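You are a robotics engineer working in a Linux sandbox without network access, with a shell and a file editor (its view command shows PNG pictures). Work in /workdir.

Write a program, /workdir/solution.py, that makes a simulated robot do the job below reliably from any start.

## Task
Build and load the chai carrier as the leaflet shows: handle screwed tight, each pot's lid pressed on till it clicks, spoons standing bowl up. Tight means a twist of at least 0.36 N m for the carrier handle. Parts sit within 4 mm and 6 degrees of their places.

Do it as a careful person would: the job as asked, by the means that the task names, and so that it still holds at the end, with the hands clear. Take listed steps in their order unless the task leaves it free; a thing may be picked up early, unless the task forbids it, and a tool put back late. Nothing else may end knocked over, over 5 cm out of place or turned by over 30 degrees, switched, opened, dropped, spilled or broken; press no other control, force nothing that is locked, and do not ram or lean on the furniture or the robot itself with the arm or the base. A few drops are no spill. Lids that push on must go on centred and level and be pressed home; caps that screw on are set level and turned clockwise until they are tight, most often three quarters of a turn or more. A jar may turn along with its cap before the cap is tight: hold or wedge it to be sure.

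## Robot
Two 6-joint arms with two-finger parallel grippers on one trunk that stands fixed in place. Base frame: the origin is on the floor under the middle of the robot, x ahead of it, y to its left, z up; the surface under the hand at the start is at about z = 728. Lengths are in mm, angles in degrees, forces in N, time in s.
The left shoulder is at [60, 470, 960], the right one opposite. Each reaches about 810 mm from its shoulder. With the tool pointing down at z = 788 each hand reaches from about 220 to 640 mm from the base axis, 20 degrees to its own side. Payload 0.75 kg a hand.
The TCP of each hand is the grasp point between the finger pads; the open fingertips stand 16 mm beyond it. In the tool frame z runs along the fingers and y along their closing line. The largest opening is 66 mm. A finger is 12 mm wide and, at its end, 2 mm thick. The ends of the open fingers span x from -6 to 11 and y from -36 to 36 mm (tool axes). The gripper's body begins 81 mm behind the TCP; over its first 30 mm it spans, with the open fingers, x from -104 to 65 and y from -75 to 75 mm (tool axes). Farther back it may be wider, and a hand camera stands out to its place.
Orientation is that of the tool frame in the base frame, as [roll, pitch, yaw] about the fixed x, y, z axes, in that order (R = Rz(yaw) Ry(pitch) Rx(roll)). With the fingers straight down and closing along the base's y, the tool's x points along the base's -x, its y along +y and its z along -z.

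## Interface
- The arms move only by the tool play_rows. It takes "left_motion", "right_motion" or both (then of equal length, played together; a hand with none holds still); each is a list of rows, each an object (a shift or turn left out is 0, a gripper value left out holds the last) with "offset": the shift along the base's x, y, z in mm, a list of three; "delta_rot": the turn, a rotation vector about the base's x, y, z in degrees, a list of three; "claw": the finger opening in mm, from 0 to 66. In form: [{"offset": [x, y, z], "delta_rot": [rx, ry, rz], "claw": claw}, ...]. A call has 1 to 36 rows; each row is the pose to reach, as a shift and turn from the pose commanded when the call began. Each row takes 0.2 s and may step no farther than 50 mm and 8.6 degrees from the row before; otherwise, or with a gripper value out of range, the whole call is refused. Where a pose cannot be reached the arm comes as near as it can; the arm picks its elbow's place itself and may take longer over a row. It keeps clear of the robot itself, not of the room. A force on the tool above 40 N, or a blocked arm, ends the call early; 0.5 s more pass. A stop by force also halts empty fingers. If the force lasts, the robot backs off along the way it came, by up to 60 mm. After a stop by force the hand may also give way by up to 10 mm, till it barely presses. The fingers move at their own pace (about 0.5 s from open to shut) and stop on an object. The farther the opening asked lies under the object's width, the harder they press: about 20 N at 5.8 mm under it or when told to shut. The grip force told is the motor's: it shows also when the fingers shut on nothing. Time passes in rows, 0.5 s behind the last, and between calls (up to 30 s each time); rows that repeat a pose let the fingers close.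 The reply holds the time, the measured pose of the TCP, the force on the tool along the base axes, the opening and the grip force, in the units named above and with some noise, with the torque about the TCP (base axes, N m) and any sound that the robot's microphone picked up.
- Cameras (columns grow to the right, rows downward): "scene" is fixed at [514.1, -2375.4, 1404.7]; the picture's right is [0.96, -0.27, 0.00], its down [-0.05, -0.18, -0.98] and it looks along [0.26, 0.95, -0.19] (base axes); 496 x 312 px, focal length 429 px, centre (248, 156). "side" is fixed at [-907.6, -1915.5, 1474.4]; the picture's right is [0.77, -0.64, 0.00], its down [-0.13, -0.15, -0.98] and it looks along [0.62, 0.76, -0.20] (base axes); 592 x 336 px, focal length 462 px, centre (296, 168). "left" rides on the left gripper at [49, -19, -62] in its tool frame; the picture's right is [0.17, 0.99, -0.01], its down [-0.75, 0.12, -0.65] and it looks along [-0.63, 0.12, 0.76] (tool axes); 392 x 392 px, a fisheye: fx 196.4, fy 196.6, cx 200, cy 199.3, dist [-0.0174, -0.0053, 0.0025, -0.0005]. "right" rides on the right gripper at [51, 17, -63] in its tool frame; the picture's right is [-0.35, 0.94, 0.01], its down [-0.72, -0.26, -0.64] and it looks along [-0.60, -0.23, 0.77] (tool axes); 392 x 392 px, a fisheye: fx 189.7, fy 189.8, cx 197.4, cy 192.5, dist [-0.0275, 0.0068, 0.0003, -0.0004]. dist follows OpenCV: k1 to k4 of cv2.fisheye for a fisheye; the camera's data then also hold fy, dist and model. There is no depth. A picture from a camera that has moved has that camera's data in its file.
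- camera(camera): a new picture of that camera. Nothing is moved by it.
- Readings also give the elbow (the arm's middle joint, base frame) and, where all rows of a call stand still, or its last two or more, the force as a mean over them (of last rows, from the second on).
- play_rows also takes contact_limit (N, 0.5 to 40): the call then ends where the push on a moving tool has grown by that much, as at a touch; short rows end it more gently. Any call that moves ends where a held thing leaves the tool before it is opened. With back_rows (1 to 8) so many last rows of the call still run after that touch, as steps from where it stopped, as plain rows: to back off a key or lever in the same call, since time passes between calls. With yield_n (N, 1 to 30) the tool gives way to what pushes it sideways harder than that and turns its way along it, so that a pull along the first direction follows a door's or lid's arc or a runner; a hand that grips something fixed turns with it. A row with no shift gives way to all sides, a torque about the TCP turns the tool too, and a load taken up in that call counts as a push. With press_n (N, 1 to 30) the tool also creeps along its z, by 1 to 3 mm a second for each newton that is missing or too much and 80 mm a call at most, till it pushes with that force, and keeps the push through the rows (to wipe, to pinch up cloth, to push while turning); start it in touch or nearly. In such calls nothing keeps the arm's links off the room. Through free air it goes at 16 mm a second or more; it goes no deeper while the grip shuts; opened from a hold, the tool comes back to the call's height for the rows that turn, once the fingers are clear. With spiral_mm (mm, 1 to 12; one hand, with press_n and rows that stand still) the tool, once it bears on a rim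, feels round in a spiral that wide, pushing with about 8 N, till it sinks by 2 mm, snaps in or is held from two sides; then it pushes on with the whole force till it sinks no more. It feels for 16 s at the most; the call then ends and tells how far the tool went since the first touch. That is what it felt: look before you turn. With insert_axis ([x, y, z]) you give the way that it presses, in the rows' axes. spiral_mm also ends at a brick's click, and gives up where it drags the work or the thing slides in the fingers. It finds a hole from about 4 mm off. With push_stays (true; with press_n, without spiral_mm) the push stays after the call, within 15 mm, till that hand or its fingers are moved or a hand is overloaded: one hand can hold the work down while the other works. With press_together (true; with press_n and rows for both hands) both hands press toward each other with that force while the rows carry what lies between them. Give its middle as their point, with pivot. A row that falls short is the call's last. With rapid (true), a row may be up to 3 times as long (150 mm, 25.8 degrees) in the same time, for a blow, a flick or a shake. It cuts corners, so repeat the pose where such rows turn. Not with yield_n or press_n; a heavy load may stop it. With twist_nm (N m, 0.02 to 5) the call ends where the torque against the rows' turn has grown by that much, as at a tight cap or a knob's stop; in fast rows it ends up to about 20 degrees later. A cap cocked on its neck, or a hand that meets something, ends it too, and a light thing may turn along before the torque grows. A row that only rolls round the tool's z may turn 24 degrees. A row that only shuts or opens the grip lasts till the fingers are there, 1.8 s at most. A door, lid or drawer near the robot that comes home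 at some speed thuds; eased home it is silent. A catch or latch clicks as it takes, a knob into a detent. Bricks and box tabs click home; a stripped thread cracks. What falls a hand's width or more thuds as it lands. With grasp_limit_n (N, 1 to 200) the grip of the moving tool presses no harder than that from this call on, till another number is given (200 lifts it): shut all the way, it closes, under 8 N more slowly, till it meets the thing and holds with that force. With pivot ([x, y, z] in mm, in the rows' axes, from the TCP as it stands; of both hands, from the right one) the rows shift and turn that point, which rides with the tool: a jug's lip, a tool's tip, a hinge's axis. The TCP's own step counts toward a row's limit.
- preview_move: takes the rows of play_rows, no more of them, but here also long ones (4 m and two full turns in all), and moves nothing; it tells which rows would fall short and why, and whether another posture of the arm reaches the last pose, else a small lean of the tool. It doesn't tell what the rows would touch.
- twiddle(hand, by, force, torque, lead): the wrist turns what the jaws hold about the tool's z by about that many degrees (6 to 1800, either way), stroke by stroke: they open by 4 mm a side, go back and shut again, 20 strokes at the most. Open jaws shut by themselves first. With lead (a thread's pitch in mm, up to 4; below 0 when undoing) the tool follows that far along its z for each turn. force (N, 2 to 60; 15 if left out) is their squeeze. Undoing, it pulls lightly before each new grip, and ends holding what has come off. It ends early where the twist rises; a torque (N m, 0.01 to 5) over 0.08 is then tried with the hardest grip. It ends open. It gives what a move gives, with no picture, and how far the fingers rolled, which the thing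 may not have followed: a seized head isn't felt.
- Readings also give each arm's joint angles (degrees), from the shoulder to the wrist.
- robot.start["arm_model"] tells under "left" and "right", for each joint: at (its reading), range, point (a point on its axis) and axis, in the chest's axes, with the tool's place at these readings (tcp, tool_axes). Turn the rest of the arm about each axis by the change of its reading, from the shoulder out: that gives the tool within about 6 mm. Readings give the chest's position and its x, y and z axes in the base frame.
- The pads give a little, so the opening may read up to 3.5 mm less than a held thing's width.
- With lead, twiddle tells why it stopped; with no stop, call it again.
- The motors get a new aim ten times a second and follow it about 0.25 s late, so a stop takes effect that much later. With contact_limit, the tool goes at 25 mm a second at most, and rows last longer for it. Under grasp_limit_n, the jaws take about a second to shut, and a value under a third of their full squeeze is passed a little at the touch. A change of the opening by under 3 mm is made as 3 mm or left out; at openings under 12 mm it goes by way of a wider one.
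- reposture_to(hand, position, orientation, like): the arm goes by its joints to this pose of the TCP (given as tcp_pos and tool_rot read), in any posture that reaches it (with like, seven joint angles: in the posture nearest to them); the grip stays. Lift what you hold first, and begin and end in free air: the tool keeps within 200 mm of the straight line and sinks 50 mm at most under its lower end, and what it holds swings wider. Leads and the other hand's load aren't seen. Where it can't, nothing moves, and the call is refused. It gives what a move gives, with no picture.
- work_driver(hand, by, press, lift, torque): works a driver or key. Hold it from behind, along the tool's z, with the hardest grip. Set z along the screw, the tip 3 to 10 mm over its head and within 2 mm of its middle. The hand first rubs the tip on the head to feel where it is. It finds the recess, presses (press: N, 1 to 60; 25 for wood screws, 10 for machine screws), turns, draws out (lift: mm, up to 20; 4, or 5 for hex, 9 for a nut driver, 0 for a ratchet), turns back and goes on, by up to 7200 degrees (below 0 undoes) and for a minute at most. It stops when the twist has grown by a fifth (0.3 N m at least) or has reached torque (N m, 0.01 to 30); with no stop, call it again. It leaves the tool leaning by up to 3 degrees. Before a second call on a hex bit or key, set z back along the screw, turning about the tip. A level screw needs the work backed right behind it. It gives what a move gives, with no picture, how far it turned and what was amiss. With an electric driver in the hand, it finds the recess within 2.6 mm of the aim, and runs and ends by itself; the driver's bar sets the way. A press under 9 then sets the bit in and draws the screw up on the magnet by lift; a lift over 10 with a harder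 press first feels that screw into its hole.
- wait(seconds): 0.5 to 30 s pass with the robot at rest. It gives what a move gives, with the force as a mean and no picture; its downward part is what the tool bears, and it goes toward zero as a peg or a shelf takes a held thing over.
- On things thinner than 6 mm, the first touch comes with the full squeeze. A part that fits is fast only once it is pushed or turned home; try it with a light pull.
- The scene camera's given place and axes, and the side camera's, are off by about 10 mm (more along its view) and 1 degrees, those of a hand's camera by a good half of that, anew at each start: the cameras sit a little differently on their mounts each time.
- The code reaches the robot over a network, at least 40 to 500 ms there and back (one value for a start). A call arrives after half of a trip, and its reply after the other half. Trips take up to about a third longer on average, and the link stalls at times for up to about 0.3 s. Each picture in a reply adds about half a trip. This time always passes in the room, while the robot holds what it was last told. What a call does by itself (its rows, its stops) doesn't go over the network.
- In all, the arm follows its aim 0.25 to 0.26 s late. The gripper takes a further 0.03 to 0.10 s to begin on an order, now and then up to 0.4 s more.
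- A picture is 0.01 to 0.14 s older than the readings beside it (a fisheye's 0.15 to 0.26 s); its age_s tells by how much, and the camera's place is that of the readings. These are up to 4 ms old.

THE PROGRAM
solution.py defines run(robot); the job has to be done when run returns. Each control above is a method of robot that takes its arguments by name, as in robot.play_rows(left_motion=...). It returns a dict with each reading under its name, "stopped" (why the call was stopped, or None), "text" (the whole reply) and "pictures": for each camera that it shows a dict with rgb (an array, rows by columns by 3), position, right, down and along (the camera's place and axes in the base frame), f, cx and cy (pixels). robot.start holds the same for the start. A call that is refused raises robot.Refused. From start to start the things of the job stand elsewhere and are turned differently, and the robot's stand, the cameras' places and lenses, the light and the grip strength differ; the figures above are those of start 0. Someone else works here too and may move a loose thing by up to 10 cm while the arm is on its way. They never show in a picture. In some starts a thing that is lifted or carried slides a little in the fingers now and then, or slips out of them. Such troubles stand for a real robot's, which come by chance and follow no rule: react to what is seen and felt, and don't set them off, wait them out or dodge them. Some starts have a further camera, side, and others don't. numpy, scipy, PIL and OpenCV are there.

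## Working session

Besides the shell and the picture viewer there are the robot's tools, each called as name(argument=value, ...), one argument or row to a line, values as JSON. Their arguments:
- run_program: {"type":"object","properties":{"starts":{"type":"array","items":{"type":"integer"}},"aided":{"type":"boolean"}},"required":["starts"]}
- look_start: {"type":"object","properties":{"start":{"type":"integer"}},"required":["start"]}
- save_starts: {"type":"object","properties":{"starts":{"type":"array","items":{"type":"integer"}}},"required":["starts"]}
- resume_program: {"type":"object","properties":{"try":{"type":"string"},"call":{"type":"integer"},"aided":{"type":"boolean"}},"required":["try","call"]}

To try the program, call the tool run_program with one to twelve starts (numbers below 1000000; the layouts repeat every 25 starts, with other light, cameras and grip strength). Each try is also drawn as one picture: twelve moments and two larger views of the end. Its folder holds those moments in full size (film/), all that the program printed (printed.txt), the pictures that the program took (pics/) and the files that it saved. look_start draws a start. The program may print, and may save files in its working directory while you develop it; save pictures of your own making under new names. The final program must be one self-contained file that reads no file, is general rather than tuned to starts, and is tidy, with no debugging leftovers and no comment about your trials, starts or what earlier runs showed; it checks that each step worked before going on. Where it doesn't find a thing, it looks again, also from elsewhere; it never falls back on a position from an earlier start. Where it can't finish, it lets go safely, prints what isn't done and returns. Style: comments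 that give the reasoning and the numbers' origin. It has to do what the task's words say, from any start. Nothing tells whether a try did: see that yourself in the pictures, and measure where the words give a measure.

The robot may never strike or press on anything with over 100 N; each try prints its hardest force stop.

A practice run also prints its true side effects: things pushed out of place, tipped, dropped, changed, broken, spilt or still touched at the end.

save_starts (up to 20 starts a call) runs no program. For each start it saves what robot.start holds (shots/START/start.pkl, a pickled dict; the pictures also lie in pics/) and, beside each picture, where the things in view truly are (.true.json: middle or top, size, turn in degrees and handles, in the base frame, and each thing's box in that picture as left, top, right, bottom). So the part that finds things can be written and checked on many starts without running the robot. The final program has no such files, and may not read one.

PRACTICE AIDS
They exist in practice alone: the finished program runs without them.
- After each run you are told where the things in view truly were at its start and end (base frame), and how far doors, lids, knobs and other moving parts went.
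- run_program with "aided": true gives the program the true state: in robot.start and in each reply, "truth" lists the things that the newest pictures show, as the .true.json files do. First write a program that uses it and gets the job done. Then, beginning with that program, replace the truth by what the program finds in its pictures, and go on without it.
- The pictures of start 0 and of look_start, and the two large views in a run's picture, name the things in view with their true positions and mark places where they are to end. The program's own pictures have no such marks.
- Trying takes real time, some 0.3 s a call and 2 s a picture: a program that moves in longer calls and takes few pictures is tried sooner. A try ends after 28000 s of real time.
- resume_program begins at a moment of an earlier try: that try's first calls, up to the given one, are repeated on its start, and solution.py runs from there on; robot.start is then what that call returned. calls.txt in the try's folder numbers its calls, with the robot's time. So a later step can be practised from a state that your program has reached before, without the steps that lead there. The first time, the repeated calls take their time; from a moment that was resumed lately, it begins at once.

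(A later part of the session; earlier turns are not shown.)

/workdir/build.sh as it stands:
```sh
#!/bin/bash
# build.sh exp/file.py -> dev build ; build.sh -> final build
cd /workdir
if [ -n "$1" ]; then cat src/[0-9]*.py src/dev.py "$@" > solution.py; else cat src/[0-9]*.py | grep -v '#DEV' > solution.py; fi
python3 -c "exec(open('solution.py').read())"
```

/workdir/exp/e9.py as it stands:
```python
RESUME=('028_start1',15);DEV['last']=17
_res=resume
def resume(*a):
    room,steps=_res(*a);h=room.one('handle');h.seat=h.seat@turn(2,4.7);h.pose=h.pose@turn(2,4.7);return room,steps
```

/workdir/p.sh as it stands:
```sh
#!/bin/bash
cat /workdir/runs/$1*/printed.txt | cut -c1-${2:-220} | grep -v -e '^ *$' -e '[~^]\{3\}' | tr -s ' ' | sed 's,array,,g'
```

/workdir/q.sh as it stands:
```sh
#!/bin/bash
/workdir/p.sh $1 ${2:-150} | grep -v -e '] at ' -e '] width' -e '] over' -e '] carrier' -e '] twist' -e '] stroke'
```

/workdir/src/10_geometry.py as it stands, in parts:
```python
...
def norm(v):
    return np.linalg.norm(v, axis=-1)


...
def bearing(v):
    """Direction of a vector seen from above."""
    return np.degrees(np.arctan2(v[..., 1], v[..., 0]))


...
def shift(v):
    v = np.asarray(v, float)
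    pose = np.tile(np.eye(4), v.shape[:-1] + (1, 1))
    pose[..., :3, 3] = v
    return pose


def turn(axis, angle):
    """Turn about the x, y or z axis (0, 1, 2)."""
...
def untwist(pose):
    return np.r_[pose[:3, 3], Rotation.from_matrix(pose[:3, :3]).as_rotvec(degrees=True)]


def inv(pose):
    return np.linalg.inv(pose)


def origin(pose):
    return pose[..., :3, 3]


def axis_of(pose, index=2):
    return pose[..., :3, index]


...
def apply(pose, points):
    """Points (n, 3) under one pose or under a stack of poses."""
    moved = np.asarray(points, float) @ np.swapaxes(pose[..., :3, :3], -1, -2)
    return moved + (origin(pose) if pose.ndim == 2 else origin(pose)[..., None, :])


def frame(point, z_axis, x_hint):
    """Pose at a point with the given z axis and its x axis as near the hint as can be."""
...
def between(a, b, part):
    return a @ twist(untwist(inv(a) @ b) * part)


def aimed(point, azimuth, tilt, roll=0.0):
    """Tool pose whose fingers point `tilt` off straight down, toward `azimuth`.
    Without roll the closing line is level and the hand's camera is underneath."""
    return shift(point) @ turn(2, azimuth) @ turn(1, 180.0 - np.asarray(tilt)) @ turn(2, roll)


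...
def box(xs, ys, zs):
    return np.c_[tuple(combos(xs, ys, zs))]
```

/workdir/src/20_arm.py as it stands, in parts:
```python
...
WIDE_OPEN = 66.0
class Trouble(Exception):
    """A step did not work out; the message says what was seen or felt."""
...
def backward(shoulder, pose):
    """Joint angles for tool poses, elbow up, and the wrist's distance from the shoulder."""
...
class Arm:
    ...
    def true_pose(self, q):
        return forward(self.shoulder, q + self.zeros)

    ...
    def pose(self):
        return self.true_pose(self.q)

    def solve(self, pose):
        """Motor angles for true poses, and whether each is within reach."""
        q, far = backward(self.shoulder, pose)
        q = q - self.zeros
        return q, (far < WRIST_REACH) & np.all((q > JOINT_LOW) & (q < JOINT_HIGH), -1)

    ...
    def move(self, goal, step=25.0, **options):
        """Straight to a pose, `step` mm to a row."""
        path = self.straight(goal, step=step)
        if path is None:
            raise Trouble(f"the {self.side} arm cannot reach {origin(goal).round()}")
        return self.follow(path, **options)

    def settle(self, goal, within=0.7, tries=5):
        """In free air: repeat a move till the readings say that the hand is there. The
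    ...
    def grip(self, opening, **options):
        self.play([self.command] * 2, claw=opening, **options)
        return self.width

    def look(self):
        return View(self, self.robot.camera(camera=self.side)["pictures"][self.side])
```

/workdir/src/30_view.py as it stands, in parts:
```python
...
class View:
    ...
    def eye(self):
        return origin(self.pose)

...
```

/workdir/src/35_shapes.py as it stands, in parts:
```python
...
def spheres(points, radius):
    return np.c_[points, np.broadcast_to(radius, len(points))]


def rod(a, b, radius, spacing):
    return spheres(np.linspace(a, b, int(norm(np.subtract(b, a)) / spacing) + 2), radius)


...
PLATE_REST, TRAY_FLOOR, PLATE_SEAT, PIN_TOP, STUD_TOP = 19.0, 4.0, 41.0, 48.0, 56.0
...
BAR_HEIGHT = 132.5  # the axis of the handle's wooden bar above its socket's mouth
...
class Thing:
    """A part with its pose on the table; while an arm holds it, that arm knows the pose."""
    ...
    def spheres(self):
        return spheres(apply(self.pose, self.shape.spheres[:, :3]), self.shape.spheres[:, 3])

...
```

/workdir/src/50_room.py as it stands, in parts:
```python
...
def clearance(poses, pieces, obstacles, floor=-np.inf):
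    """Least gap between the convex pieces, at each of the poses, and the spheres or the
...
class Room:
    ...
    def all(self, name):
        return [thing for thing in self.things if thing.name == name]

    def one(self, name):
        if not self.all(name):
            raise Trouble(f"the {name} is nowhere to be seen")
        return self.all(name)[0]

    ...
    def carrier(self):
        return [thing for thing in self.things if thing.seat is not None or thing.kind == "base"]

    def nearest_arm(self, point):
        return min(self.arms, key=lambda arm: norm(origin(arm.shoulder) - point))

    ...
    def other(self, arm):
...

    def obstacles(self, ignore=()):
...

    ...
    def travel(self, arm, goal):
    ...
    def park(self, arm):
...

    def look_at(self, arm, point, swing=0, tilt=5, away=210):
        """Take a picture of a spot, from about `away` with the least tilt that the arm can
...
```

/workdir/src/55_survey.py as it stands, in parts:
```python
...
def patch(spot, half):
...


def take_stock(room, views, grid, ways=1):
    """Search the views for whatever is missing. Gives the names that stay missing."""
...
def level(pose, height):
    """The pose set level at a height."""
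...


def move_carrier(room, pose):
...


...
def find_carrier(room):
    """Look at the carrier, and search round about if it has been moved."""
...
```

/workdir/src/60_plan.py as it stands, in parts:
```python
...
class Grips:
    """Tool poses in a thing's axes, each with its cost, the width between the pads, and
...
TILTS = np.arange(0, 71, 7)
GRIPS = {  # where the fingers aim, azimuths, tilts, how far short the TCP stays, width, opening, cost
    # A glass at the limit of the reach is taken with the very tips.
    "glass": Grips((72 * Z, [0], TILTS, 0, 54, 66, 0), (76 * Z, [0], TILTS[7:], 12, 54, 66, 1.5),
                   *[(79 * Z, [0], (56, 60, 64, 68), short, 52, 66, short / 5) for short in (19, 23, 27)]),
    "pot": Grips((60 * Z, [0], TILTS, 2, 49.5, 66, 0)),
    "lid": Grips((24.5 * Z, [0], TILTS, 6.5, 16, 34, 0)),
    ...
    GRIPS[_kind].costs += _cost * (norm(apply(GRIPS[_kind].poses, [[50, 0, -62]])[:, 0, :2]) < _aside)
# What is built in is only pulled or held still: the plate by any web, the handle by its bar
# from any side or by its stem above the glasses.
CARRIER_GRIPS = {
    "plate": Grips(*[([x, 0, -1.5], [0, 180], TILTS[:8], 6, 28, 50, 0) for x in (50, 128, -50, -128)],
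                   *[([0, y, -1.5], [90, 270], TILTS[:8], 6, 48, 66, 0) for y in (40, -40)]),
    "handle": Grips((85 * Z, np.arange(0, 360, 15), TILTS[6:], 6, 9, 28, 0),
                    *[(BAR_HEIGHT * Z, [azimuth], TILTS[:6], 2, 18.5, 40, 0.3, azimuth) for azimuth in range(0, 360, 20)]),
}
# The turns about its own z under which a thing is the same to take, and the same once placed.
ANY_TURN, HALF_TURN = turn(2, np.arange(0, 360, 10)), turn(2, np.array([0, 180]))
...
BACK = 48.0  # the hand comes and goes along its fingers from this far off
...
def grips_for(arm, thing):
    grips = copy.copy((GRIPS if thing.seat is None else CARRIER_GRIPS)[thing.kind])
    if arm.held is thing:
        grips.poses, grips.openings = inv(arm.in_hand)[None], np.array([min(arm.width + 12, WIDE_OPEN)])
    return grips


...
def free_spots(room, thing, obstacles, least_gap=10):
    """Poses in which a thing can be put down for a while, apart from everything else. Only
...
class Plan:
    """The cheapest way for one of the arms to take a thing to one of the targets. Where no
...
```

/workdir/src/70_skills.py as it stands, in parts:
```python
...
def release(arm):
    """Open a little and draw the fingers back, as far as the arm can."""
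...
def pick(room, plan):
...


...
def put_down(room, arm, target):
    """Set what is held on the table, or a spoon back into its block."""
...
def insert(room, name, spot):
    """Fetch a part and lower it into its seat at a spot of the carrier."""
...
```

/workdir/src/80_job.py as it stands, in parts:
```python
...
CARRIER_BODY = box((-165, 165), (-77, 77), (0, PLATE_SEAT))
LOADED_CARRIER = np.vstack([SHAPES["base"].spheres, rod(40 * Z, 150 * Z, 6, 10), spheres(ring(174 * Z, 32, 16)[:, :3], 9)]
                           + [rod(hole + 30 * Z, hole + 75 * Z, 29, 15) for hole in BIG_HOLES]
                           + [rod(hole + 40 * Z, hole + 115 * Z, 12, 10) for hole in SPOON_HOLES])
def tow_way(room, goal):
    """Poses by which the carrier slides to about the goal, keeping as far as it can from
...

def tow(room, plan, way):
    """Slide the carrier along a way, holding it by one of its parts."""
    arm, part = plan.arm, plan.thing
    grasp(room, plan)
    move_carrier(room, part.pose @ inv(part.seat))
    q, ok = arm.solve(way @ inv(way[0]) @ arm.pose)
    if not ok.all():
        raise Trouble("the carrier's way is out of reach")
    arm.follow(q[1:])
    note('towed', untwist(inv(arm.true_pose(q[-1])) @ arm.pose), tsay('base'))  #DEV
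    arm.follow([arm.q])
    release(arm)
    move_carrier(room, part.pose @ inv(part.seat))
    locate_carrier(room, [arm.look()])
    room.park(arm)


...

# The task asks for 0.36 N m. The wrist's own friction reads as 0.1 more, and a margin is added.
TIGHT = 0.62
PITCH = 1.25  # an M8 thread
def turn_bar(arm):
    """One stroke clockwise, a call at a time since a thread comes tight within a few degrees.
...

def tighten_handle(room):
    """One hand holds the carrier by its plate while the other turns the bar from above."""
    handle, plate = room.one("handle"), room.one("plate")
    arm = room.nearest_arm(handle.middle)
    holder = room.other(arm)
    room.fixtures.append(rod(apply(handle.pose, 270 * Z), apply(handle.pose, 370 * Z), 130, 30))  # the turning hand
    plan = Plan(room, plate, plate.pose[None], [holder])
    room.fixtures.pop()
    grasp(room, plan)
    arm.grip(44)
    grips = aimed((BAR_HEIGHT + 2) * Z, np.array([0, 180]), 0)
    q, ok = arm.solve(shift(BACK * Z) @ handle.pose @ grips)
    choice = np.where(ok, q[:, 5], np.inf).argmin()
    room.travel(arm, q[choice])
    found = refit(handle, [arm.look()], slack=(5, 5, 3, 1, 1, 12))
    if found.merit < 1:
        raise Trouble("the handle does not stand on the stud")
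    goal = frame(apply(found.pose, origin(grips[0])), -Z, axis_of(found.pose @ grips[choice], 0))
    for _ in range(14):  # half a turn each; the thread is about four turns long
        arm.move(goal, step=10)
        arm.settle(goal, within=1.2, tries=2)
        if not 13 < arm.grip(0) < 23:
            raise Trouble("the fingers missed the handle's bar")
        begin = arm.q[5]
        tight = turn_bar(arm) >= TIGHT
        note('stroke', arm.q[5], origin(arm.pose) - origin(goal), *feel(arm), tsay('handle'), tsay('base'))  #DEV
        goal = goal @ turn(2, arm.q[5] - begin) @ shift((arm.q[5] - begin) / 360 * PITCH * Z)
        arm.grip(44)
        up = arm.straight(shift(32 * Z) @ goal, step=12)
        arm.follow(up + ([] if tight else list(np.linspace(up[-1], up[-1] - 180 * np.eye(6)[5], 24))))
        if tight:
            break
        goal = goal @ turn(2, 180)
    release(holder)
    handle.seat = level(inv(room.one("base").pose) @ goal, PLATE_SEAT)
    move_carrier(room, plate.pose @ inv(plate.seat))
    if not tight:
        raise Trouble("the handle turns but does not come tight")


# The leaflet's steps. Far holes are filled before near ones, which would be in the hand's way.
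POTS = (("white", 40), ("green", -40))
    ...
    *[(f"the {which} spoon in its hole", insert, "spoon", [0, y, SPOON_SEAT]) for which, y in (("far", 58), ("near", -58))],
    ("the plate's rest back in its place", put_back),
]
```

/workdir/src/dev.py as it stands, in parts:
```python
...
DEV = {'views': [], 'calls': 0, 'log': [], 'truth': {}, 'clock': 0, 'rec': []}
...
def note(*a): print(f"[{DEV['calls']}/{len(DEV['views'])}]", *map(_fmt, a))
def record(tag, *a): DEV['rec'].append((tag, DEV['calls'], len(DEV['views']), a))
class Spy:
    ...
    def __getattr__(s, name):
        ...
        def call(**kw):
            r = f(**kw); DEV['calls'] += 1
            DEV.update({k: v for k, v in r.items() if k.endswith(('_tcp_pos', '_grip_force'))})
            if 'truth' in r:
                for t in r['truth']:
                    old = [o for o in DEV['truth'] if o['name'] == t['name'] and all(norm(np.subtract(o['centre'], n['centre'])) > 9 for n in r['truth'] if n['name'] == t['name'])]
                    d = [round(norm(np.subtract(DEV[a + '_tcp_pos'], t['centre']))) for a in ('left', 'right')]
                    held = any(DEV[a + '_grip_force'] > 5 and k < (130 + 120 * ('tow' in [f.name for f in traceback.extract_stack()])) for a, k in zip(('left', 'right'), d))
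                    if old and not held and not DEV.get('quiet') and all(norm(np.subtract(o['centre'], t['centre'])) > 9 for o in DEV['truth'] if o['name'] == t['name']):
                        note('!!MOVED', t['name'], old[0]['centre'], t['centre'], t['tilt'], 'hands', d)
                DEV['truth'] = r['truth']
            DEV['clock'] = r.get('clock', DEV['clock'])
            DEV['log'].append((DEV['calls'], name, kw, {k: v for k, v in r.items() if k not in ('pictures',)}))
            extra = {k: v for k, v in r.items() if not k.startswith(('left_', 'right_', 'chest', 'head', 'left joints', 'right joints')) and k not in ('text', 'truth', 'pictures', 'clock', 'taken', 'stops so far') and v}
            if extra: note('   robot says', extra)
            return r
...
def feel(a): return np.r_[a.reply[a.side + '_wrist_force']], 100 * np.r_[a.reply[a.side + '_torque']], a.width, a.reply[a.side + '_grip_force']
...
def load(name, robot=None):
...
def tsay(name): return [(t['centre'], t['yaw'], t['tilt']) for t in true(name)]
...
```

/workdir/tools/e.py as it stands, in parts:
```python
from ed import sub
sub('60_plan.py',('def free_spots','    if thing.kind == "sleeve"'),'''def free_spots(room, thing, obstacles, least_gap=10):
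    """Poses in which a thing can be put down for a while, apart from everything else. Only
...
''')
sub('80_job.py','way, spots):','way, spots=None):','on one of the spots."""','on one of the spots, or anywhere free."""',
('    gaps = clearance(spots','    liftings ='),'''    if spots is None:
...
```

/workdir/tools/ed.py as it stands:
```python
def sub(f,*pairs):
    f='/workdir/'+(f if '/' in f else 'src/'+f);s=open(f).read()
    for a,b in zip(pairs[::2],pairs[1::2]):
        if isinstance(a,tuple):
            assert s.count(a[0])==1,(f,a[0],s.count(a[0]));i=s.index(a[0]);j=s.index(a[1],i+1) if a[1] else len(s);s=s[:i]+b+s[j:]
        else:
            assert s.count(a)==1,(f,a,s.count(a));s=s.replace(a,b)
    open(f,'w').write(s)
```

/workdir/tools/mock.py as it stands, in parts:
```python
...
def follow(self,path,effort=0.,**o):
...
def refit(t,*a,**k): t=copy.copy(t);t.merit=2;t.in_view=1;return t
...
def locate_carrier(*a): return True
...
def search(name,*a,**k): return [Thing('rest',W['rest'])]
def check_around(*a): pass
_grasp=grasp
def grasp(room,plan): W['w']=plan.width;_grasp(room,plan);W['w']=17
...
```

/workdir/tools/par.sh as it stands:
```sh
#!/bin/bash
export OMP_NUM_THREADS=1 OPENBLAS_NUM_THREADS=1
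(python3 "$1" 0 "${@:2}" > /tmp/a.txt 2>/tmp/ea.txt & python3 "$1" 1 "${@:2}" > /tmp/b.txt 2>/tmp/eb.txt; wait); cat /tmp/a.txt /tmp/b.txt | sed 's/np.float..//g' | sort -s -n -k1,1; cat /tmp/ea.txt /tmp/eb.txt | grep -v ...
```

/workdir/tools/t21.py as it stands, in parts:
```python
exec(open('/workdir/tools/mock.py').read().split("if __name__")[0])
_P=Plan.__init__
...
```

```bash
cd /workdir && python3 - <<'E'
import sys; sys.path.insert(0,'tools')
from ed import sub
sub('60_plan.py',('# What is built in is only pulled','# The turns about its own z'),'''# Once it is on the base, the plate is only pulled or held still, so any web will do.
WEB_GRIPS = Grips(*[([x, 0, -1.5], [0, 180], TILTS[:8], 6, 28, 50, 0) for x in (50, 128, -50, -128)],
                  *[([0, y, -1.5], [90, 270], TILTS[:8], 6, 48, 66, 0) for y in (40, -40)])
''','copy.copy((GRIPS if thing.seat is None else CARRIER_GRIPS)[thing.kind])','copy.copy(GRIPS[thing.kind] if thing.seat is None else WEB_GRIPS)')
sub('80_job.py',('def tow(room','# The task asks for 0.36'),'''def slide_carrier(room, arm, way, hand):
    """Take the hand along with the carrier, keeping its pose in the carrier's axes."""
    q, ok = arm.solve(way @ hand)
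    if not ok.all():
        raise Trouble("the carrier's way is out of reach")
    arm.follow(q[1:])
    note('towed', untwist(inv(arm.true_pose(q[-1])) @ arm.pose), tsay('base'), tsay('handle'))  #DEV
    arm.follow([arm.q])
    move_carrier(room, level(arm.pose @ inv(hand), room.table))
    release(arm)
    if not locate_carrier(room, [arm.look()]):
        find_carrier(room)
    room.park(arm)


def lift_rest(room, goal, spots=None, tolls=(0, 0)):
    """Hold the plate's rest out of the carrier's way, so that it can go on one of the spots,
    or anywhere free, once the carrier is at its goal. Each arm costs a toll besides."""
    rest = room.one("rest")
    # It has to be taken up again from there past the loaded carrier.
    later = np.vstack([room.obstacles(room.carrier() + [rest]),
                       spheres(apply(goal, LOADED_CARRIER[:, :3]), LOADED_CARRIER[:, 3])])
    if spots is None:
        spots = free_spots(room, rest, later, 4)
    plans = [Plan(room, rest, (spots[:, None] @ HALF_TURN).reshape(-1, 4, 4), [arm], later) for arm in room.arms]
    plan = plans[np.argmin([plan.cost + toll for plan, toll in zip(plans, tolls)])]
    pick(room, plan)
    room.park(plan.arm)
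    return plan


def distance_to(room, name, home):
    return norm((origin(room.one(name).pose) - origin(room.homes[home]))[:2])


def bring_near(room):
    """The base stands too far off for an upright hand, so it takes the place of the rest."""
    plate = room.one("plate")
    if not room.homes:
        room.wanted["rest"] = 1
        take_stock(room, [view for arm in room.arms for view in room.look_at(arm, room.centre)], patch(room.centre, 200))
        room.homes = {name: level(room.one(name).pose, room.table) for name in ("rest", "base")}
    way, gap = tow_way(room, room.homes["rest"])
    note('tow gap', gap)  #DEV
    if norm(origin(way[-1]) - origin(way[0])) < 25:
        return
    others = room.obstacles(room.carrier() + room.all("rest"))
    tows = {arm: Plan(room, plate, way[-1:] @ plate.seat, [room.other(arm)], others) for arm in room.arms}
    lifting = lift_rest(room, way[-1], tolls=[tow.cost for tow in tows.values()])
    tow = tows[lifting.arm]
    grasp(room, tow)
    slide_carrier(room, tow.arm, way, inv(way[0]) @ tow.arm.pose)
    put_down(room, lifting.arm, lifting.target)
    room.park(lifting.arm)
    if norm(origin(way[-1]) - origin(room.one("base").pose)) > 25:
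        raise Trouble("the carrier has not come along")


# The open fingers with their backs against the near edge of the plate, in the base's axes.
PUSHING_HAND = aimed([0, -72, 24], 90, 40) @ shift(-16 * Z)


def put_back(room):
    """Push the carrier home, since a grip on the handle might work it loose; then the rest."""
    base, home = room.one("base"), room.homes["base"]
    lifting = lift_rest(room, home, room.homes["rest"] @ shift(box((0, -12, 12), (0, -12, 12), [0])))
    if distance_to(room, "base", "base") > 35:
        arm = room.other(lifting.arm)
        arm.grip(WIDE_OPEN)
        room.travel(arm, arm.solve(base.pose @ PUSHING_HAND @ shift(-BACK * Z))[0])
        if not locate_carrier(room, [arm.look()]):
            raise Trouble("the carrier is not where it was")
        arm.move(base.pose @ PUSHING_HAND, step=6)
        slide_carrier(room, arm, np.array([between(base.pose, home, part) for part in np.linspace(0, 1, 36)]), PUSHING_HAND)
    put_down(room, lifting.arm, lifting.target)
    room.park(lifting.arm)
    if max(distance_to(room, name, name) for name in room.homes) > 35:
        raise Trouble("the carrier or the rest has not got back to its place")


''',('    handle, plate = room.one("handle"), room.one("plate")','# The leaflet\'s steps'),'''    handle, plate = room.one("handle"), room.one("plate")
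    arm = room.nearest_arm(handle.middle)
    holder = room.other(arm)
    room.fixtures.append(rod(apply(handle.pose, 270 * Z), apply(handle.pose, 370 * Z), 130, 30))  # the turning hand
    plan = Plan(room, plate, plate.pose[None], [holder])
    room.fixtures.pop()
    grasp(room, plan)
    arm.grip(44)
    room.travel(arm, arm.solve(shift(BACK * Z) @ on_bar(arm, handle))[0])
    find_bar(room, arm, handle)
    goal = on_bar(arm, handle)
    room.travel(arm, arm.solve(shift(BACK * Z) @ goal)[0])
    for _ in range(14):  # half a turn each; the thread is about four turns long
        arm.move(goal, step=10)
        arm.settle(goal, within=1.2, tries=2)
        if not 13 < arm.grip(0) < 23:
            raise Trouble("the fingers missed the handle's bar")
        begin = arm.q[5]
        tight = turn_bar(arm) >= TIGHT
        note('stroke', arm.q[5], origin(arm.pose) - origin(goal), *feel(arm), tsay('handle'), tsay('base'))  #DEV
        goal = goal @ turn(2, arm.q[5] - begin) @ shift((arm.q[5] - begin) / 360 * PITCH * Z)
        arm.grip(44)
        arm.move(shift(32 * Z) @ goal, step=12)
        if tight:
            break
        arm.follow(np.linspace(arm.q, arm.q - 180 * np.eye(6)[5], 24))
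        goal = goal @ turn(2, 180)
    release(holder)
    move_carrier(room, plate.pose @ inv(plate.seat))
    find_bar(room, arm, handle)
    if not tight:
        raise Trouble("the handle turns but does not come tight")


''','''def tighten_handle(room):''','''def on_bar(arm, handle):
    """The upright grip on the handle's bar that leaves the wrist most room to turn it."""
    grips = [frame(apply(handle.pose, (BAR_HEIGHT + 2) * Z), -Z, way * axis_of(handle.pose, 0)) for way in (1, -1)]
    q, ok = arm.solve(np.array(grips))
    return grips[np.where(ok & (q[:, 5] > -160), q[:, 5], np.inf).argmin()]


def find_bar(room, arm, handle):
    """Look how the handle stands on the stud; it may have turned any way."""
    views = [arm.look()]
    found = max((refit(Thing("handle", handle.pose @ turn(2, yaw)), views, slack=(5, 5, 3, 1, 1, 12))
                 for yaw in range(0, 180, 9)), key=lambda found: found.merit)
    note('bar', found.merit, apply(inv(room.one("base").pose), origin(found.pose)), bearing(axis_of(found.pose, 0)), tsay('handle'))  #DEV
    record('seen', views[0].index, 'handle', found.pose)  #DEV
    if found.merit < 1:
        raise Trouble("the handle does not stand on the stud")
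    handle.pose = found.pose
    handle.seat = shift(PLATE_SEAT * Z) @ turn(2, bearing(axis_of(inv(room.one("base").pose) @ found.pose, 0)))


def tighten_handle(room):''')
sub('dev.py',"'tow' in","'slide_carrier' in","if old and not held and","if old and not held and 'slide_carrier' not in [f.name for f in traceback.extract_stack()] and")
sub('tools/mock.py','def check_around(*a): pass','def find_bar(room,arm,h): h.seat=shift(41*Z)@turn(2,np.random.uniform(0,180));h.pose=room.one("base").pose@h.seat')
E
./build.sh && time tools/par.sh tools/mock.py
```

```text
Still running in the background as job /tmp/bash_jobs.1000/85024da7d055 (pid 6991).
```

```bash
cat /tmp/bash_jobs.1000/85024da7d055/std*
```

```text
real	9m46.761s
user	14m28.351s
sys	2m7.918s
0 cpu51 sim883 glr56/56>:6.5 pol21/21>:4.5 gap26 FAIL the plate's rest back in its place: the carrier's way is out of reach @slide_carrier
1 cpu45 sim901 pol42/42>:5.8 pol7/7>:5.7 gap18 
2 cpu44 sim841 slr28/28>:4.9 har23/70:4.5 gap20 
3 cpu49 sim866 slr14/14>:5.2 pol42/42>:5.1 gap27 
4 cpu47 sim887 pol28/28>:4.8 gap19 
5 cpu36 sim870 slr14/14>:5.3 rer28/28:4.2 hal42/56:4.2 gap20 
6 cpu46 sim864 har21/70:4.2 pol28/28>:4.7 gap19 
7 cpu7 sim139 hal129/35:inf gap14 FAIL the handle on the stud: no hand can get at the handle @fetch>pick>grasp>grasp
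8 cpu43 sim857 har27/63:4.5 por49/49:4.5 gap30 
9 cpu51 sim855 har1/91:7.1 pol28/28>:4.8 gap20 
10 cpu47 sim852 slr14/14>:4.6 har27/63:4.3 gap19 
11 cpu42 sim845 gap29 
12 cpu46 sim839 slr0/0>:4.7 har15/77:4.2 gap26 
13 cpu43 sim867 slr0/0>:5.2 har33/70:4.7 gap27 
14 cpu55 sim861 har37/56:5.1 pol7/7>:4.5 pol0/0>:4.7 gap28 FAIL the plate's rest back in its place: the left arm cannot reach [296. -70. 757.] @move
15 cpu49 sim861 pol21/21>:4.6 gap20 
16 cpu48 sim850 slr7/7>:4.1 har14/76:5.5 gap19 
17 cpu47 sim838 slr42/42:4.1 har14/77:5.0 pol35/35>:5.4 gap12 
18 cpu41 sim864 pol0/0>:3.8 gap6 
19 cpu44 sim848 slr7/7>:4.0 gap21 
20 cpu41 sim876 pol28/28>:4.9 gap22 
21 cpu13 sim414 har5/90:6.5 gll0/0:inf gap18 FAIL glass 1 in its hole: no hand can get at the glass @fetch>pick>grasp>grasp
22 cpu36 sim884 pol7/7>:3.9 gap30 
23 cpu4 sim76 rel0/0:inf gap13 FAIL the carrier within reach: no hand can get at the rest @lift_rest>pick>grasp>grasp
24 cpu42 sim832 gap24 
```

```bash
cd /workdir && cat > /tmp/f.py <<'E'
import sys; sys.path.insert(0,'tools')
from off import *
for n in (0,14):
    room=load(f'/tmp/fail{n}.pkl');b=room.one('base');home=room.homes['base']
    print(n,origin(b.pose),bearing(axis_of(b.pose,0)),origin(home),bearing(axis_of(home,0)),[ (a.side,origin(a.taken_from)) for a in room.arms if a.held])
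    for arm in room.arms:
        q,far=backward(arm.shoulder,np.array([b.pose,home])@PUSHING_HAND);print(arm.side,q.round().tolist(),far)
import matplotlib
E
python3 /tmp/f.py; ls tools; cat tools/common.py
```

```text
0 [336.51  16.73 726.27] -87.13146749230484 [551.91  23.65 726.27] -100.92605251178824 [('left', array([480.44, 156.32, 726.27]))]
left [[-82.0, 45.0, 90.0, 52.0, 54.0, -120.0], [-55.0, 49.0, 81.0, 57.0, 32.0, -89.0]] [470.2  498.22]
right [[82.0, 47.0, 86.0, -53.0, 52.0, 115.0], [62.0, 83.0, 11.0, -39.0, 76.0, 79.0]] [482.2  606.15]
14 [374.21 -43.42 720.55] -71.28278430567805 [568.11  -0.24 720.55] -63.428745463712744 [('right', array([597.42, -97.24, 720.55]))]
left [[-79.0, 74.0, 31.0, 40.0, 84.0, -105.0], [-61.0, 83.0, 11.0, 40.0, 85.0, -91.0]] [597.36 653.37]
right [[72.0, 36.0, 113.0, -83.0, 32.0, 128.0], [50.0, 50.0, 81.0, -53.0, 19.0, 70.0]] [383.43 498.27]
an1.py
an2.py
an3.py
an3b.py
an3c.py
an4.py
an5.py
an6.py
cam0.py
common.py
dims.py
e.py
ed.py
exp_head.py
kin0.py
mock.py
off.py
ov.py
ov2.py
ov3.py
par.sh
sheet.py
t1.py
t10.py
t11.py
t12.py
t13.py
t14.py
t15.py
t16.py
t17.py
t18.py
t19.py
t2.py
t20.py
t21.py
t22.py
t23.py
t3.py
t4.py
t5.py
t6.py
t7.py
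t8.py
t9.py
import json,glob,pickle,numpy as np,cv2
def truth(s):
    T={}
    for f in glob.glob(f'/workdir/shots/{s}/pics/*.true.json'):
        for t in json.load(open(f))['things']:
            T[(t['name'],tuple(t['centre']))]=t
    return list(T.values())
def start(s): return pickle.load(open(f'/workdir/shots/{s}/start.pkl','rb'))
def save(n,rgb,k=1):
    if k!=1: rgb=cv2.resize(rgb,None,fx=k,fy=k,interpolation=cv2.INTER_CUBIC)
    cv2.imwrite('/workdir/view/'+n+'.png',rgb[...,::-1] if rgb.ndim==3 else rgb)
def grid(ims,n):
    ims=list(ims)
    h=max(i.shape[0] for i in ims);w=max(i.shape[1] for i in ims)
    ims=[np.pad(i if i.ndim==3 else np.dstack([i]*3),((0,h-i.shape[0]),(0,w-i.shape[1]),(0,0))) for i in ims]
    while len(ims)%n: ims.append(ims[0]*0)
    return np.vstack([np.hstack(ims[i:i+n]) for i in range(0,len(ims),n)])Traceback (most recent call last):
  File "/tmp/f.py", line 8, in <module>
    import matplotlib
ModuleNotFoundError: No module named 'matplotlib'
```

```bash
cd /workdir && python3 - <<'E'
import sys; sys.path.insert(0,'tools')
from ed import sub
sub('80_job.py',('def lift_rest(','def distance_to'),'''def lift_rest(room, stations, spots=None, tolls=(0, 0)):
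    """Take up the plate's rest, so that it can go on one of the spots, or anywhere free, and
    be taken up again with the loaded carrier at the stations. Each arm costs a toll besides."""
    rest = room.one("rest")
    later = np.vstack([room.obstacles(room.carrier() + [rest])]
                      + [spheres(apply(pose, LOADED_CARRIER[:, :3]), LOADED_CARRIER[:, 3]) for pose in stations])
    if spots is None:
        spots = free_spots(room, rest, later, 4)
    plans = [Plan(room, rest, (spots[:, None] @ HALF_TURN).reshape(-1, 4, 4), [arm], later) for arm in room.arms]
    plan = plans[np.argmin([plan.cost + toll for plan, toll in zip(plans, tolls)])]
    pick(room, plan)
    return plan


''','lift_rest(room, way[-1], tolls=[tow.cost for tow in tows.values()])\n','lift_rest(room, way[-1:], tolls=[tow.cost for tow in tows.values()])\n    room.park(lifting.arm)\n',
('def distance_to','def bring_near'),'''def apart(a, b):
    return norm((origin(a) - origin(b))[:2])


''','norm(origin(way[-1]) - origin(way[0])) < 25','apart(way[0], way[-1]) < 25','norm(origin(way[-1]) - origin(room.one("base").pose)) > 25','apart(room.one("base").pose, way[-1]) > 25',
('def put_back','# The task asks for 0.36'),'''def put_back(room):
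    """Push the carrier home, since a grip on the handle might work it loose; then bring the
    rest home. The task allows 50 mm, of which 20 are left for errors."""
    base, rest, homes = room.one("base"), room.one("rest"), room.homes
    if apart(base.pose, homes["base"]) > 30:
        way = np.array([between(base.pose, homes["base"], part) for part in np.linspace(0, 1, 36)])
        if clearance(way, [CARRIER_BODY], rest.spheres()).min() < 12:
            plan = lift_rest(room, [*way[::7], base.pose @ shift(-80 * Y)])
            put_down(room, plan.arm, plan.target)
        arm = min(room.arms, key=lambda arm: backward(arm.shoulder, way @ PUSHING_HAND)[1].max())
        room.park(room.other(arm))
        arm.grip(WIDE_OPEN)
        room.travel(arm, arm.solve(base.pose @ PUSHING_HAND @ shift(-BACK * Z))[0])
        if not locate_carrier(room, [arm.look()]):
            raise Trouble("the carrier is not where it was")
        arm.move(base.pose @ PUSHING_HAND, step=6)
        slide_carrier(room, arm, way, PUSHING_HAND)
    if apart(rest.pose, homes["rest"]) > 30:
        plan = lift_rest(room, [base.pose], homes["rest"] @ shift(box((0, -15, 15), (0, -15, 15), [0])))
        put_down(room, plan.arm, plan.target)
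    if apart(base.pose, homes["base"]) > 30:
        raise Trouble("the carrier has not got back to its place")


''','''("the plate's rest back in its place", put_back)''','''("the carrier and the plate's rest back in their places", put_back)''')
E
sed -i "s/DEV\['last'\]=17//" exp/e9.py; ./build.sh exp/full.py
```

```text
(no output)
```

run_program(
  starts=[0,2,3],
  aided=true,
)

```text
start 0: the program ran to its end; ended at 500 s after 216 calls; force stops 0; side effects: none; picture: runs/037_start0/film.png
truly, at the start (base frame, mm): carrier base middle [554.0, 19.0, 756.0], turned -101.0 degrees; spacer sleeve middle [410.0, -347.0, 745.0], turned -123.0 degrees; ring plate middle [339.0, 1.0, 746.0], turned 92.0 degrees; cutting glass middle [497.0, -400.0, 771.0], turned -138.0 degrees; cutting glass middle [292.0, 387.0, 771.0], turned -138.0 degrees; cutting glass middle [403.0, 269.0, 771.0], turned 19.0 degrees; cutting glass middle [507.0, 334.0, 771.0], turned -68.0 degrees; cutting glass middle [764.0, 327.0, 771.0], turned -46.0 degrees; cutting glass middle [758.0, -216.0, 771.0], turned 13.0 degrees; white sugar pot middle [330.0, 253.0, 763.0], turned 76.0 degrees; green fennel pot middle [559.0, 260.0, 763.0], turned -41.0 degrees; stirring spoon middle [315.0, -263.0, 794.0], turned 116.0 degrees; stirring spoon middle [301.0, -306.0, 794.0], turned 159.0 degrees; carrier handle middle [530.0, -258.0, 740.0], turned 180.0 degrees; white pot lid middle [653.0, -245.0, 742.0], turned -159.0 degrees; green pot lid middle [425.0, -264.0, 742.0], turned -17.0 degrees
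truly, at the end (base frame, mm): carrier base middle [585.0, 29.0, 756.0], turned -92.0 degrees; spacer sleeve middle [585.0, 29.0, 750.0], turned 46.0 degrees; ring plate middle [336.0, 1.0, 746.0], turned 95.0 degrees; cutting glass middle [497.0, -400.0, 771.0], turned -138.0 degrees; cutting glass middle [292.0, 387.0, 771.0], turned -138.0 degrees; cutting glass middle [403.0, 269.0, 771.0], turned 19.0 degrees; cutting glass middle [507.0, 334.0, 771.0], turned -68.0 degrees; cutting glass middle [764.0, 327.0, 771.0], turned -46.0 degrees; cutting glass middle [758.0, -216.0, 771.0], turned 13.0 degrees; white sugar pot middle [330.0, 253.0, 763.0], turned 76.0 degrees; green fennel pot middle [559.0, 260.0, 763.0], turned -41.0 degrees; stirring spoon middle [315.0, -264.0, 794.0], turned 117.0 degrees; stirring spoon middle [302.0, -306.0, 794.0], turned 159.0 degrees; carrier handle middle [530.0, -258.0, 740.0], turned 180.0 degrees; white pot lid middle [653.0, -245.0, 742.0], turned -159.0 degrees; green pot lid middle [425.0, -264.0, 742.0], turned -17.0 degrees

start 2: the program ran to its end; ended at 1999 s after 1127 calls; force stops 0; side effects: none; picture: runs/037_start2/film.png
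truly, at the start (base frame, mm): carrier base middle [549.0, 136.0, 758.0], turned -90.0 degrees; spacer sleeve middle [612.0, -114.0, 747.0], turned -115.0 degrees; ring plate middle [348.0, 142.0, 748.0], turned -78.0 degrees; cutting glass middle [308.0, 375.0, 773.0], turned 20.0 degrees; cutting glass middle [348.0, 493.0, 773.0], turned -142.0 degrees; cutting glass middle [675.0, -96.0, 773.0], turned -90.0 degrees; cutting glass middle [229.0, 349.0, 773.0], turned -158.0 degrees; cutting glass middle [514.0, 423.0, 773.0], turned 129.0 degrees; cutting glass middle [240.0, 428.0, 773.0], turned 36.0 degrees; white sugar pot middle [411.0, 353.0, 765.0], turned 117.0 degrees; green fennel pot middle [509.0, -143.0, 765.0], turned 114.0 degrees; stirring spoon middle [392.0, -137.0, 796.0], turned -83.0 degrees; stirring spoon middle [397.0, -180.0, 796.0], turned -92.0 degrees; carrier handle middle [352.0, -120.0, 745.0], turned -57.0 degrees; white pot lid middle [524.0, -228.0, 744.0], turned 162.0 degrees; green pot lid middle [660.0, -180.0, 744.0], turned -169.0 degrees
truly, at the end (base frame, mm): carrier base middle [348.0, 145.0, 758.0], turned 113.0 degrees; ring plate middle [348.0, 145.0, 770.0], turned 113.0 degrees; cutting glass middle [293.0, 174.0, 778.0], turned -148.0 degrees; cutting glass middle [435.0, 40.0, 778.0], turned -71.0 degrees; cutting glass middle [331.0, 86.0, 778.0], turned -8.0 degrees; cutting glass middle [367.0, 204.0, 778.0], turned -56.0 degrees; cutting glass middle [406.0, 112.0, 778.0], turned 83.0 degrees; cutting glass middle [362.0, 10.0, 778.0], turned -42.0 degrees; white sugar pot middle [263.0, 247.0, 770.0], turned 50.0 degrees; green fennel pot middle [336.0, 278.0, 770.0], turned 46.0 degrees; stirring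 spoon middle [403.0, 168.0, 795.0], turned -156.0 degrees; stirring spoon middle [294.0, 119.0, 795.0], turned -120.0 degrees; carrier handle middle [348.0, 145.0, 843.0], turned -176.0 degrees; white pot lid middle [263.0, 247.0, 810.0], turned 138.0 degrees; green pot lid middle [336.0, 278.0, 810.0], turned -143.0 degrees; blue tiffin tin middle [474.0, -322.0, 754.0], turned 15.0 degrees

start 3: the program ran to its end; ended at 793 s after 435 calls; force stops 0; side effects: none; picture: runs/037_start3/film.png
truly, at the start (base frame, mm): carrier base middle [553.0, 61.0, 761.0], turned -95.0 degrees; spacer sleeve middle [363.0, -213.0, 750.0], turned 31.0 degrees; ring plate middle [371.0, 29.0, 751.0], turned 88.0 degrees; cutting glass middle [533.0, -258.0, 776.0], turned 163.0 degrees; cutting glass middle [350.0, 363.0, 776.0], turned 156.0 degrees; cutting glass middle [490.0, 310.0, 776.0], turned 127.0 degrees; cutting glass middle [326.0, 268.0, 776.0], turned 10.0 degrees; cutting glass middle [694.0, 359.0, 776.0], turned 107.0 degrees; cutting glass middle [571.0, 382.0, 776.0], turned 102.0 degrees; white sugar pot middle [420.0, 380.0, 768.0], turned 6.0 degrees; green fennel pot middle [425.0, -199.0, 768.0], turned 153.0 degrees; stirring spoon middle [297.0, -239.0, 799.0], turned 24.0 degrees; stirring spoon middle [314.0, -282.0, 799.0], turned -60.0 degrees; carrier handle middle [276.0, -210.0, 810.0], turned -129.0 degrees; white pot lid middle [646.0, -297.0, 747.0], turned -79.0 degrees; green pot lid middle [410.0, -313.0, 747.0], turned -75.0 degrees
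truly, at the end (base frame, mm): carrier base middle [554.0, 59.0, 761.0], turned -95.0 degrees; spacer sleeve middle [554.0, 59.0, 755.0], turned -50.0 degrees; ring plate middle [555.0, 60.0, 774.0], turned 85.0 degrees; cutting glass middle [533.0, -258.0, 776.0], turned 163.0 degrees; cutting glass middle [350.0, 363.0, 776.0], turned 156.0 degrees; cutting glass middle [490.0, 310.0, 776.0], turned 127.0 degrees; cutting glass middle [326.0, 268.0, 776.0], turned 10.0 degrees; cutting glass middle [694.0, 359.0, 776.0], turned 107.0 degrees; cutting glass middle [571.0, 382.0, 776.0], turned 102.0 degrees; white sugar pot middle [420.0, 380.0, 768.0], turned 6.0 degrees; green fennel pot middle [425.0, -199.0, 768.0], turned 153.0 degrees; stirring spoon middle [297.0, -239.0, 799.0], turned 24.0 degrees; stirring spoon middle [314.0, -282.0, 799.0], turned -60.0 degrees; carrier handle middle [276.0, -210.0, 810.0], turned -129.0 degrees; white pot lid middle [646.0, -297.0, 747.0], turned -79.0 degrees; green pot lid middle [410.0, -313.0, 747.0], turned -75.0 degrees
```

```bash
cd /workdir; ls runs | tail -4; for r in 037 038 039; do ./p.sh $r 200 | grep -i -e trouble -e MOVED -e "Not done" -e built -e "^real" -e Error -e while -e File| head -30; done
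```

```text
036_start1
037_start0
037_start2
037_start3
Trouble with the ring plate on the base: the carrier is not where it was.
[127/45] TROUBLE at insert>hover
While clearing the left hand: something is in the way of the plate.
While clearing the left hand: something is in the way of the plate.
While clearing the left hand: something is in the way of the plate.
Trouble with the ring plate on the base: no loose plate is to be seen.
[193/72] TROUBLE at insert>choose
[198/73] !!MOVED ring plate [336.0, 3.0, 761.0] [336.0, 1.0, 746.0] 3 hands [93, 495]
Trouble with the ring plate on the base: the plate is nowhere to be seen.
[203/75] TROUBLE at look_again>find_carrier>locate_carrier>one
Trouble with the ring plate on the base: the plate is nowhere to be seen.
[208/76] TROUBLE at look_again>find_carrier>locate_carrier>one
Trouble with the ring plate on the base: the plate is nowhere to be seen.
[213/77] TROUBLE at look_again>find_carrier>locate_carrier>one
Not done: the ring plate on the base; the carrier within reach; the handle on the stud; the handle tight; glass 1 in its hole; glass 2 in its hole; glass 3 in its hole; glass 4 in its hole; glass 5 in
real 550 cpu 62
Trouble with the ring plate on the base: the carrier is not where it was.
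[140/49] TROUBLE at insert>hover
Trouble with the ring plate on the base: the carrier is not where it was.
[169/58] TROUBLE at insert>hover
Trouble with the carrier within reach: the carrier's way is out of reach.
[271/90] TROUBLE at bring_near>slide_carrier
Trouble with the carrier and the plate's rest back in their places: the carrier is not where it was.
[919/171] TROUBLE at put_back
Trouble with the carrier and the plate's rest back in their places: the carrier's way is out of reach.
[938/176] TROUBLE at put_back>slide_carrier
Trouble with the carrier and the plate's rest back in their places: the carrier's way is out of reach.
[985/195] TROUBLE at put_back>slide_carrier
Trouble with the carrier and the plate's rest back in their places: the carrier's way is out of reach.
[1051/218] TROUBLE at put_back>slide_carriercat: '/workdir/runs/038*/printed.txt': No such file or directory
cat: '/workdir/runs/039*/printed.txt': No such file or directory
```

```bash
cd /workdir && ./q.sh 037_start0 | head -60; cat tools/ov.py
```

```text
[47/20] calibration misfit [1. 2.4 1.9 0.8 2.1 0.9 2.7 1.5 2.7 3.4 2.6 1.3 1.4 0.7 1.6 2.1 2.3 2.8 1.5 3.2]
[84/38] spoon [-22. 0. 6.] 1.56 1.2
[84/38] spoon [22. 0. 6.] 1.56 1.1
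[84/38] spoon [ -82.6 -154.7 6.9] 0.53 0.34
[84/38] missing [] []
[84/38] CHECKPOINT 0 clock 180.7
[84/38] PLAN sleeve right True 2.24 41.99 42.01 [ 0.7 3.8 26.6] [551.6 24.7 730.5]
[89/39] seen sleeve 1.97 [ 0.1 -0.8 -0.2 -0. -0. -0. ]
[97/40] hold sleeve 0.92 39 [-0.5 -0.4 -0.5 0. -0. -0. ] 19.5
[101/41] hold sleeve 0.94 48 [-2.6 -0.6 3. 1.2 4.4 1. ] 19.5
[106/41] enter 1.0 [-0. 1.2 0.2] [-7.7 -6.7 8.8]
[107/41] enter 1.8 [ -2.8 -2.3 -13. ] [13.3 12. -5.9]
[110/41] down True [0.4 2. 2.5] [(([-1. , -0.2]), 5.0, 2)]
[113/42] INSPECT sleeve 1.59 1.82 0.65 [ 0.7 0.8 -1. ] 6.85 [(([ 0., -0.]), 5.0, 0)]
[113/42] CHECKPOINT 1 clock 267.3
[113/42] PLAN plate left True 1.55 7.0 7.0 [-89. -38.2 4.8] [553.4 31.3 764.2]
[118/43] seen plate 1.98 [-0.4 0.4 -0.2 0. 0. -0.1]
[124/44] hold plate 0.45 191 [-0.6 0.3 -2.2 -0.8 8. 1.1] 25.3
[127/45] hold plate 0.27 187 [-1.7 -0.3 1.8 1.5 0.7 1.2] 26.0
Trouble with the ring plate on the base: the carrier is not where it was.
[127/45] TROUBLE at insert>hover
[130/46] hold plate 0.34 167 [-2.6 0.2 0.6 0.9 -0.7 1.8] 19.4
[132/46] put [ 2.7 -3.8 12.1]
While clearing the left hand: something is in the way of the plate.
[135/47] hold plate 0.29 169 [-1. 0.1 1.3 1.3 -0. 0.6] 18.9
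[137/47] put [ 2.1 -4.7 12.2]
While clearing the left hand: something is in the way of the plate.
[140/48] hold plate 0.32 170 [ 0. 0.2 0. 0.6 -0.2 0.6] 18.5
[142/48] put [ 3.8 -5.3 12.2]
While clearing the left hand: something is in the way of the plate.
[193/72] looked again []
Trouble with the ring plate on the base: no loose plate is to be seen.
[193/72] TROUBLE at insert>choose
[195/73] hold plate 0.28 182 [-3.3 -0.4 1.3 -0.6 7.2 -1.3] 17.1
[197/73] put [ 0.5 -0.2 -2.9]
[198/73] !!MOVED ring plate [336.0, 3.0, 761.0] [336.0, 1.0, 746.0] 3 hands [93, 495]
[200/74] seen plate 1.94 [-2.6 -0. 0. 0. 0.1 2.6]
Trouble with the ring plate on the base: the plate is nowhere to be seen.
[203/75] TROUBLE at look_again>find_carrier>locate_carrier>one
Trouble with the ring plate on the base: the plate is nowhere to be seen.
[208/76] TROUBLE at look_again>find_carrier>locate_carrier>one
Trouble with the ring plate on the base: the plate is nowhere to be seen.
[213/77] TROUBLE at look_again>find_carrier>locate_carrier>one
Not done: the ring plate on the base; the carrier within reach; the handle on the stud; the handle tight; glass 1 in its hole; glass 2 in its hole; gl
real 550 cpu 62
from off import *
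# ov.py RUN idx : overlays of recorded fits
V=rd(sys.argv[1],'views');R=rd(sys.argv[1],'rec');idx=eval('np.r_['+sys.argv[2]+']');n=int(sys.argv[3]) if len(sys.argv)>3 else 4
ims=[]
for i in idx:
    if i>=len(V): continue
    v=V[i];outs=[placed(a[2],SHAPES[a[1].split()[-1]].outline(apply(inv(a[2]),v.eye))) for tag,_,_,a in R if tag in('hold','seen','carrier') and a[0]==v.index]
    ims.append(cv2.putText(over(v,outs,k=4/n,gamma=.8).copy(),str(v.index),(5,20),0,.6,(255,255,0),2))
save('a',grid(ims,min(n,len(ims))))
```

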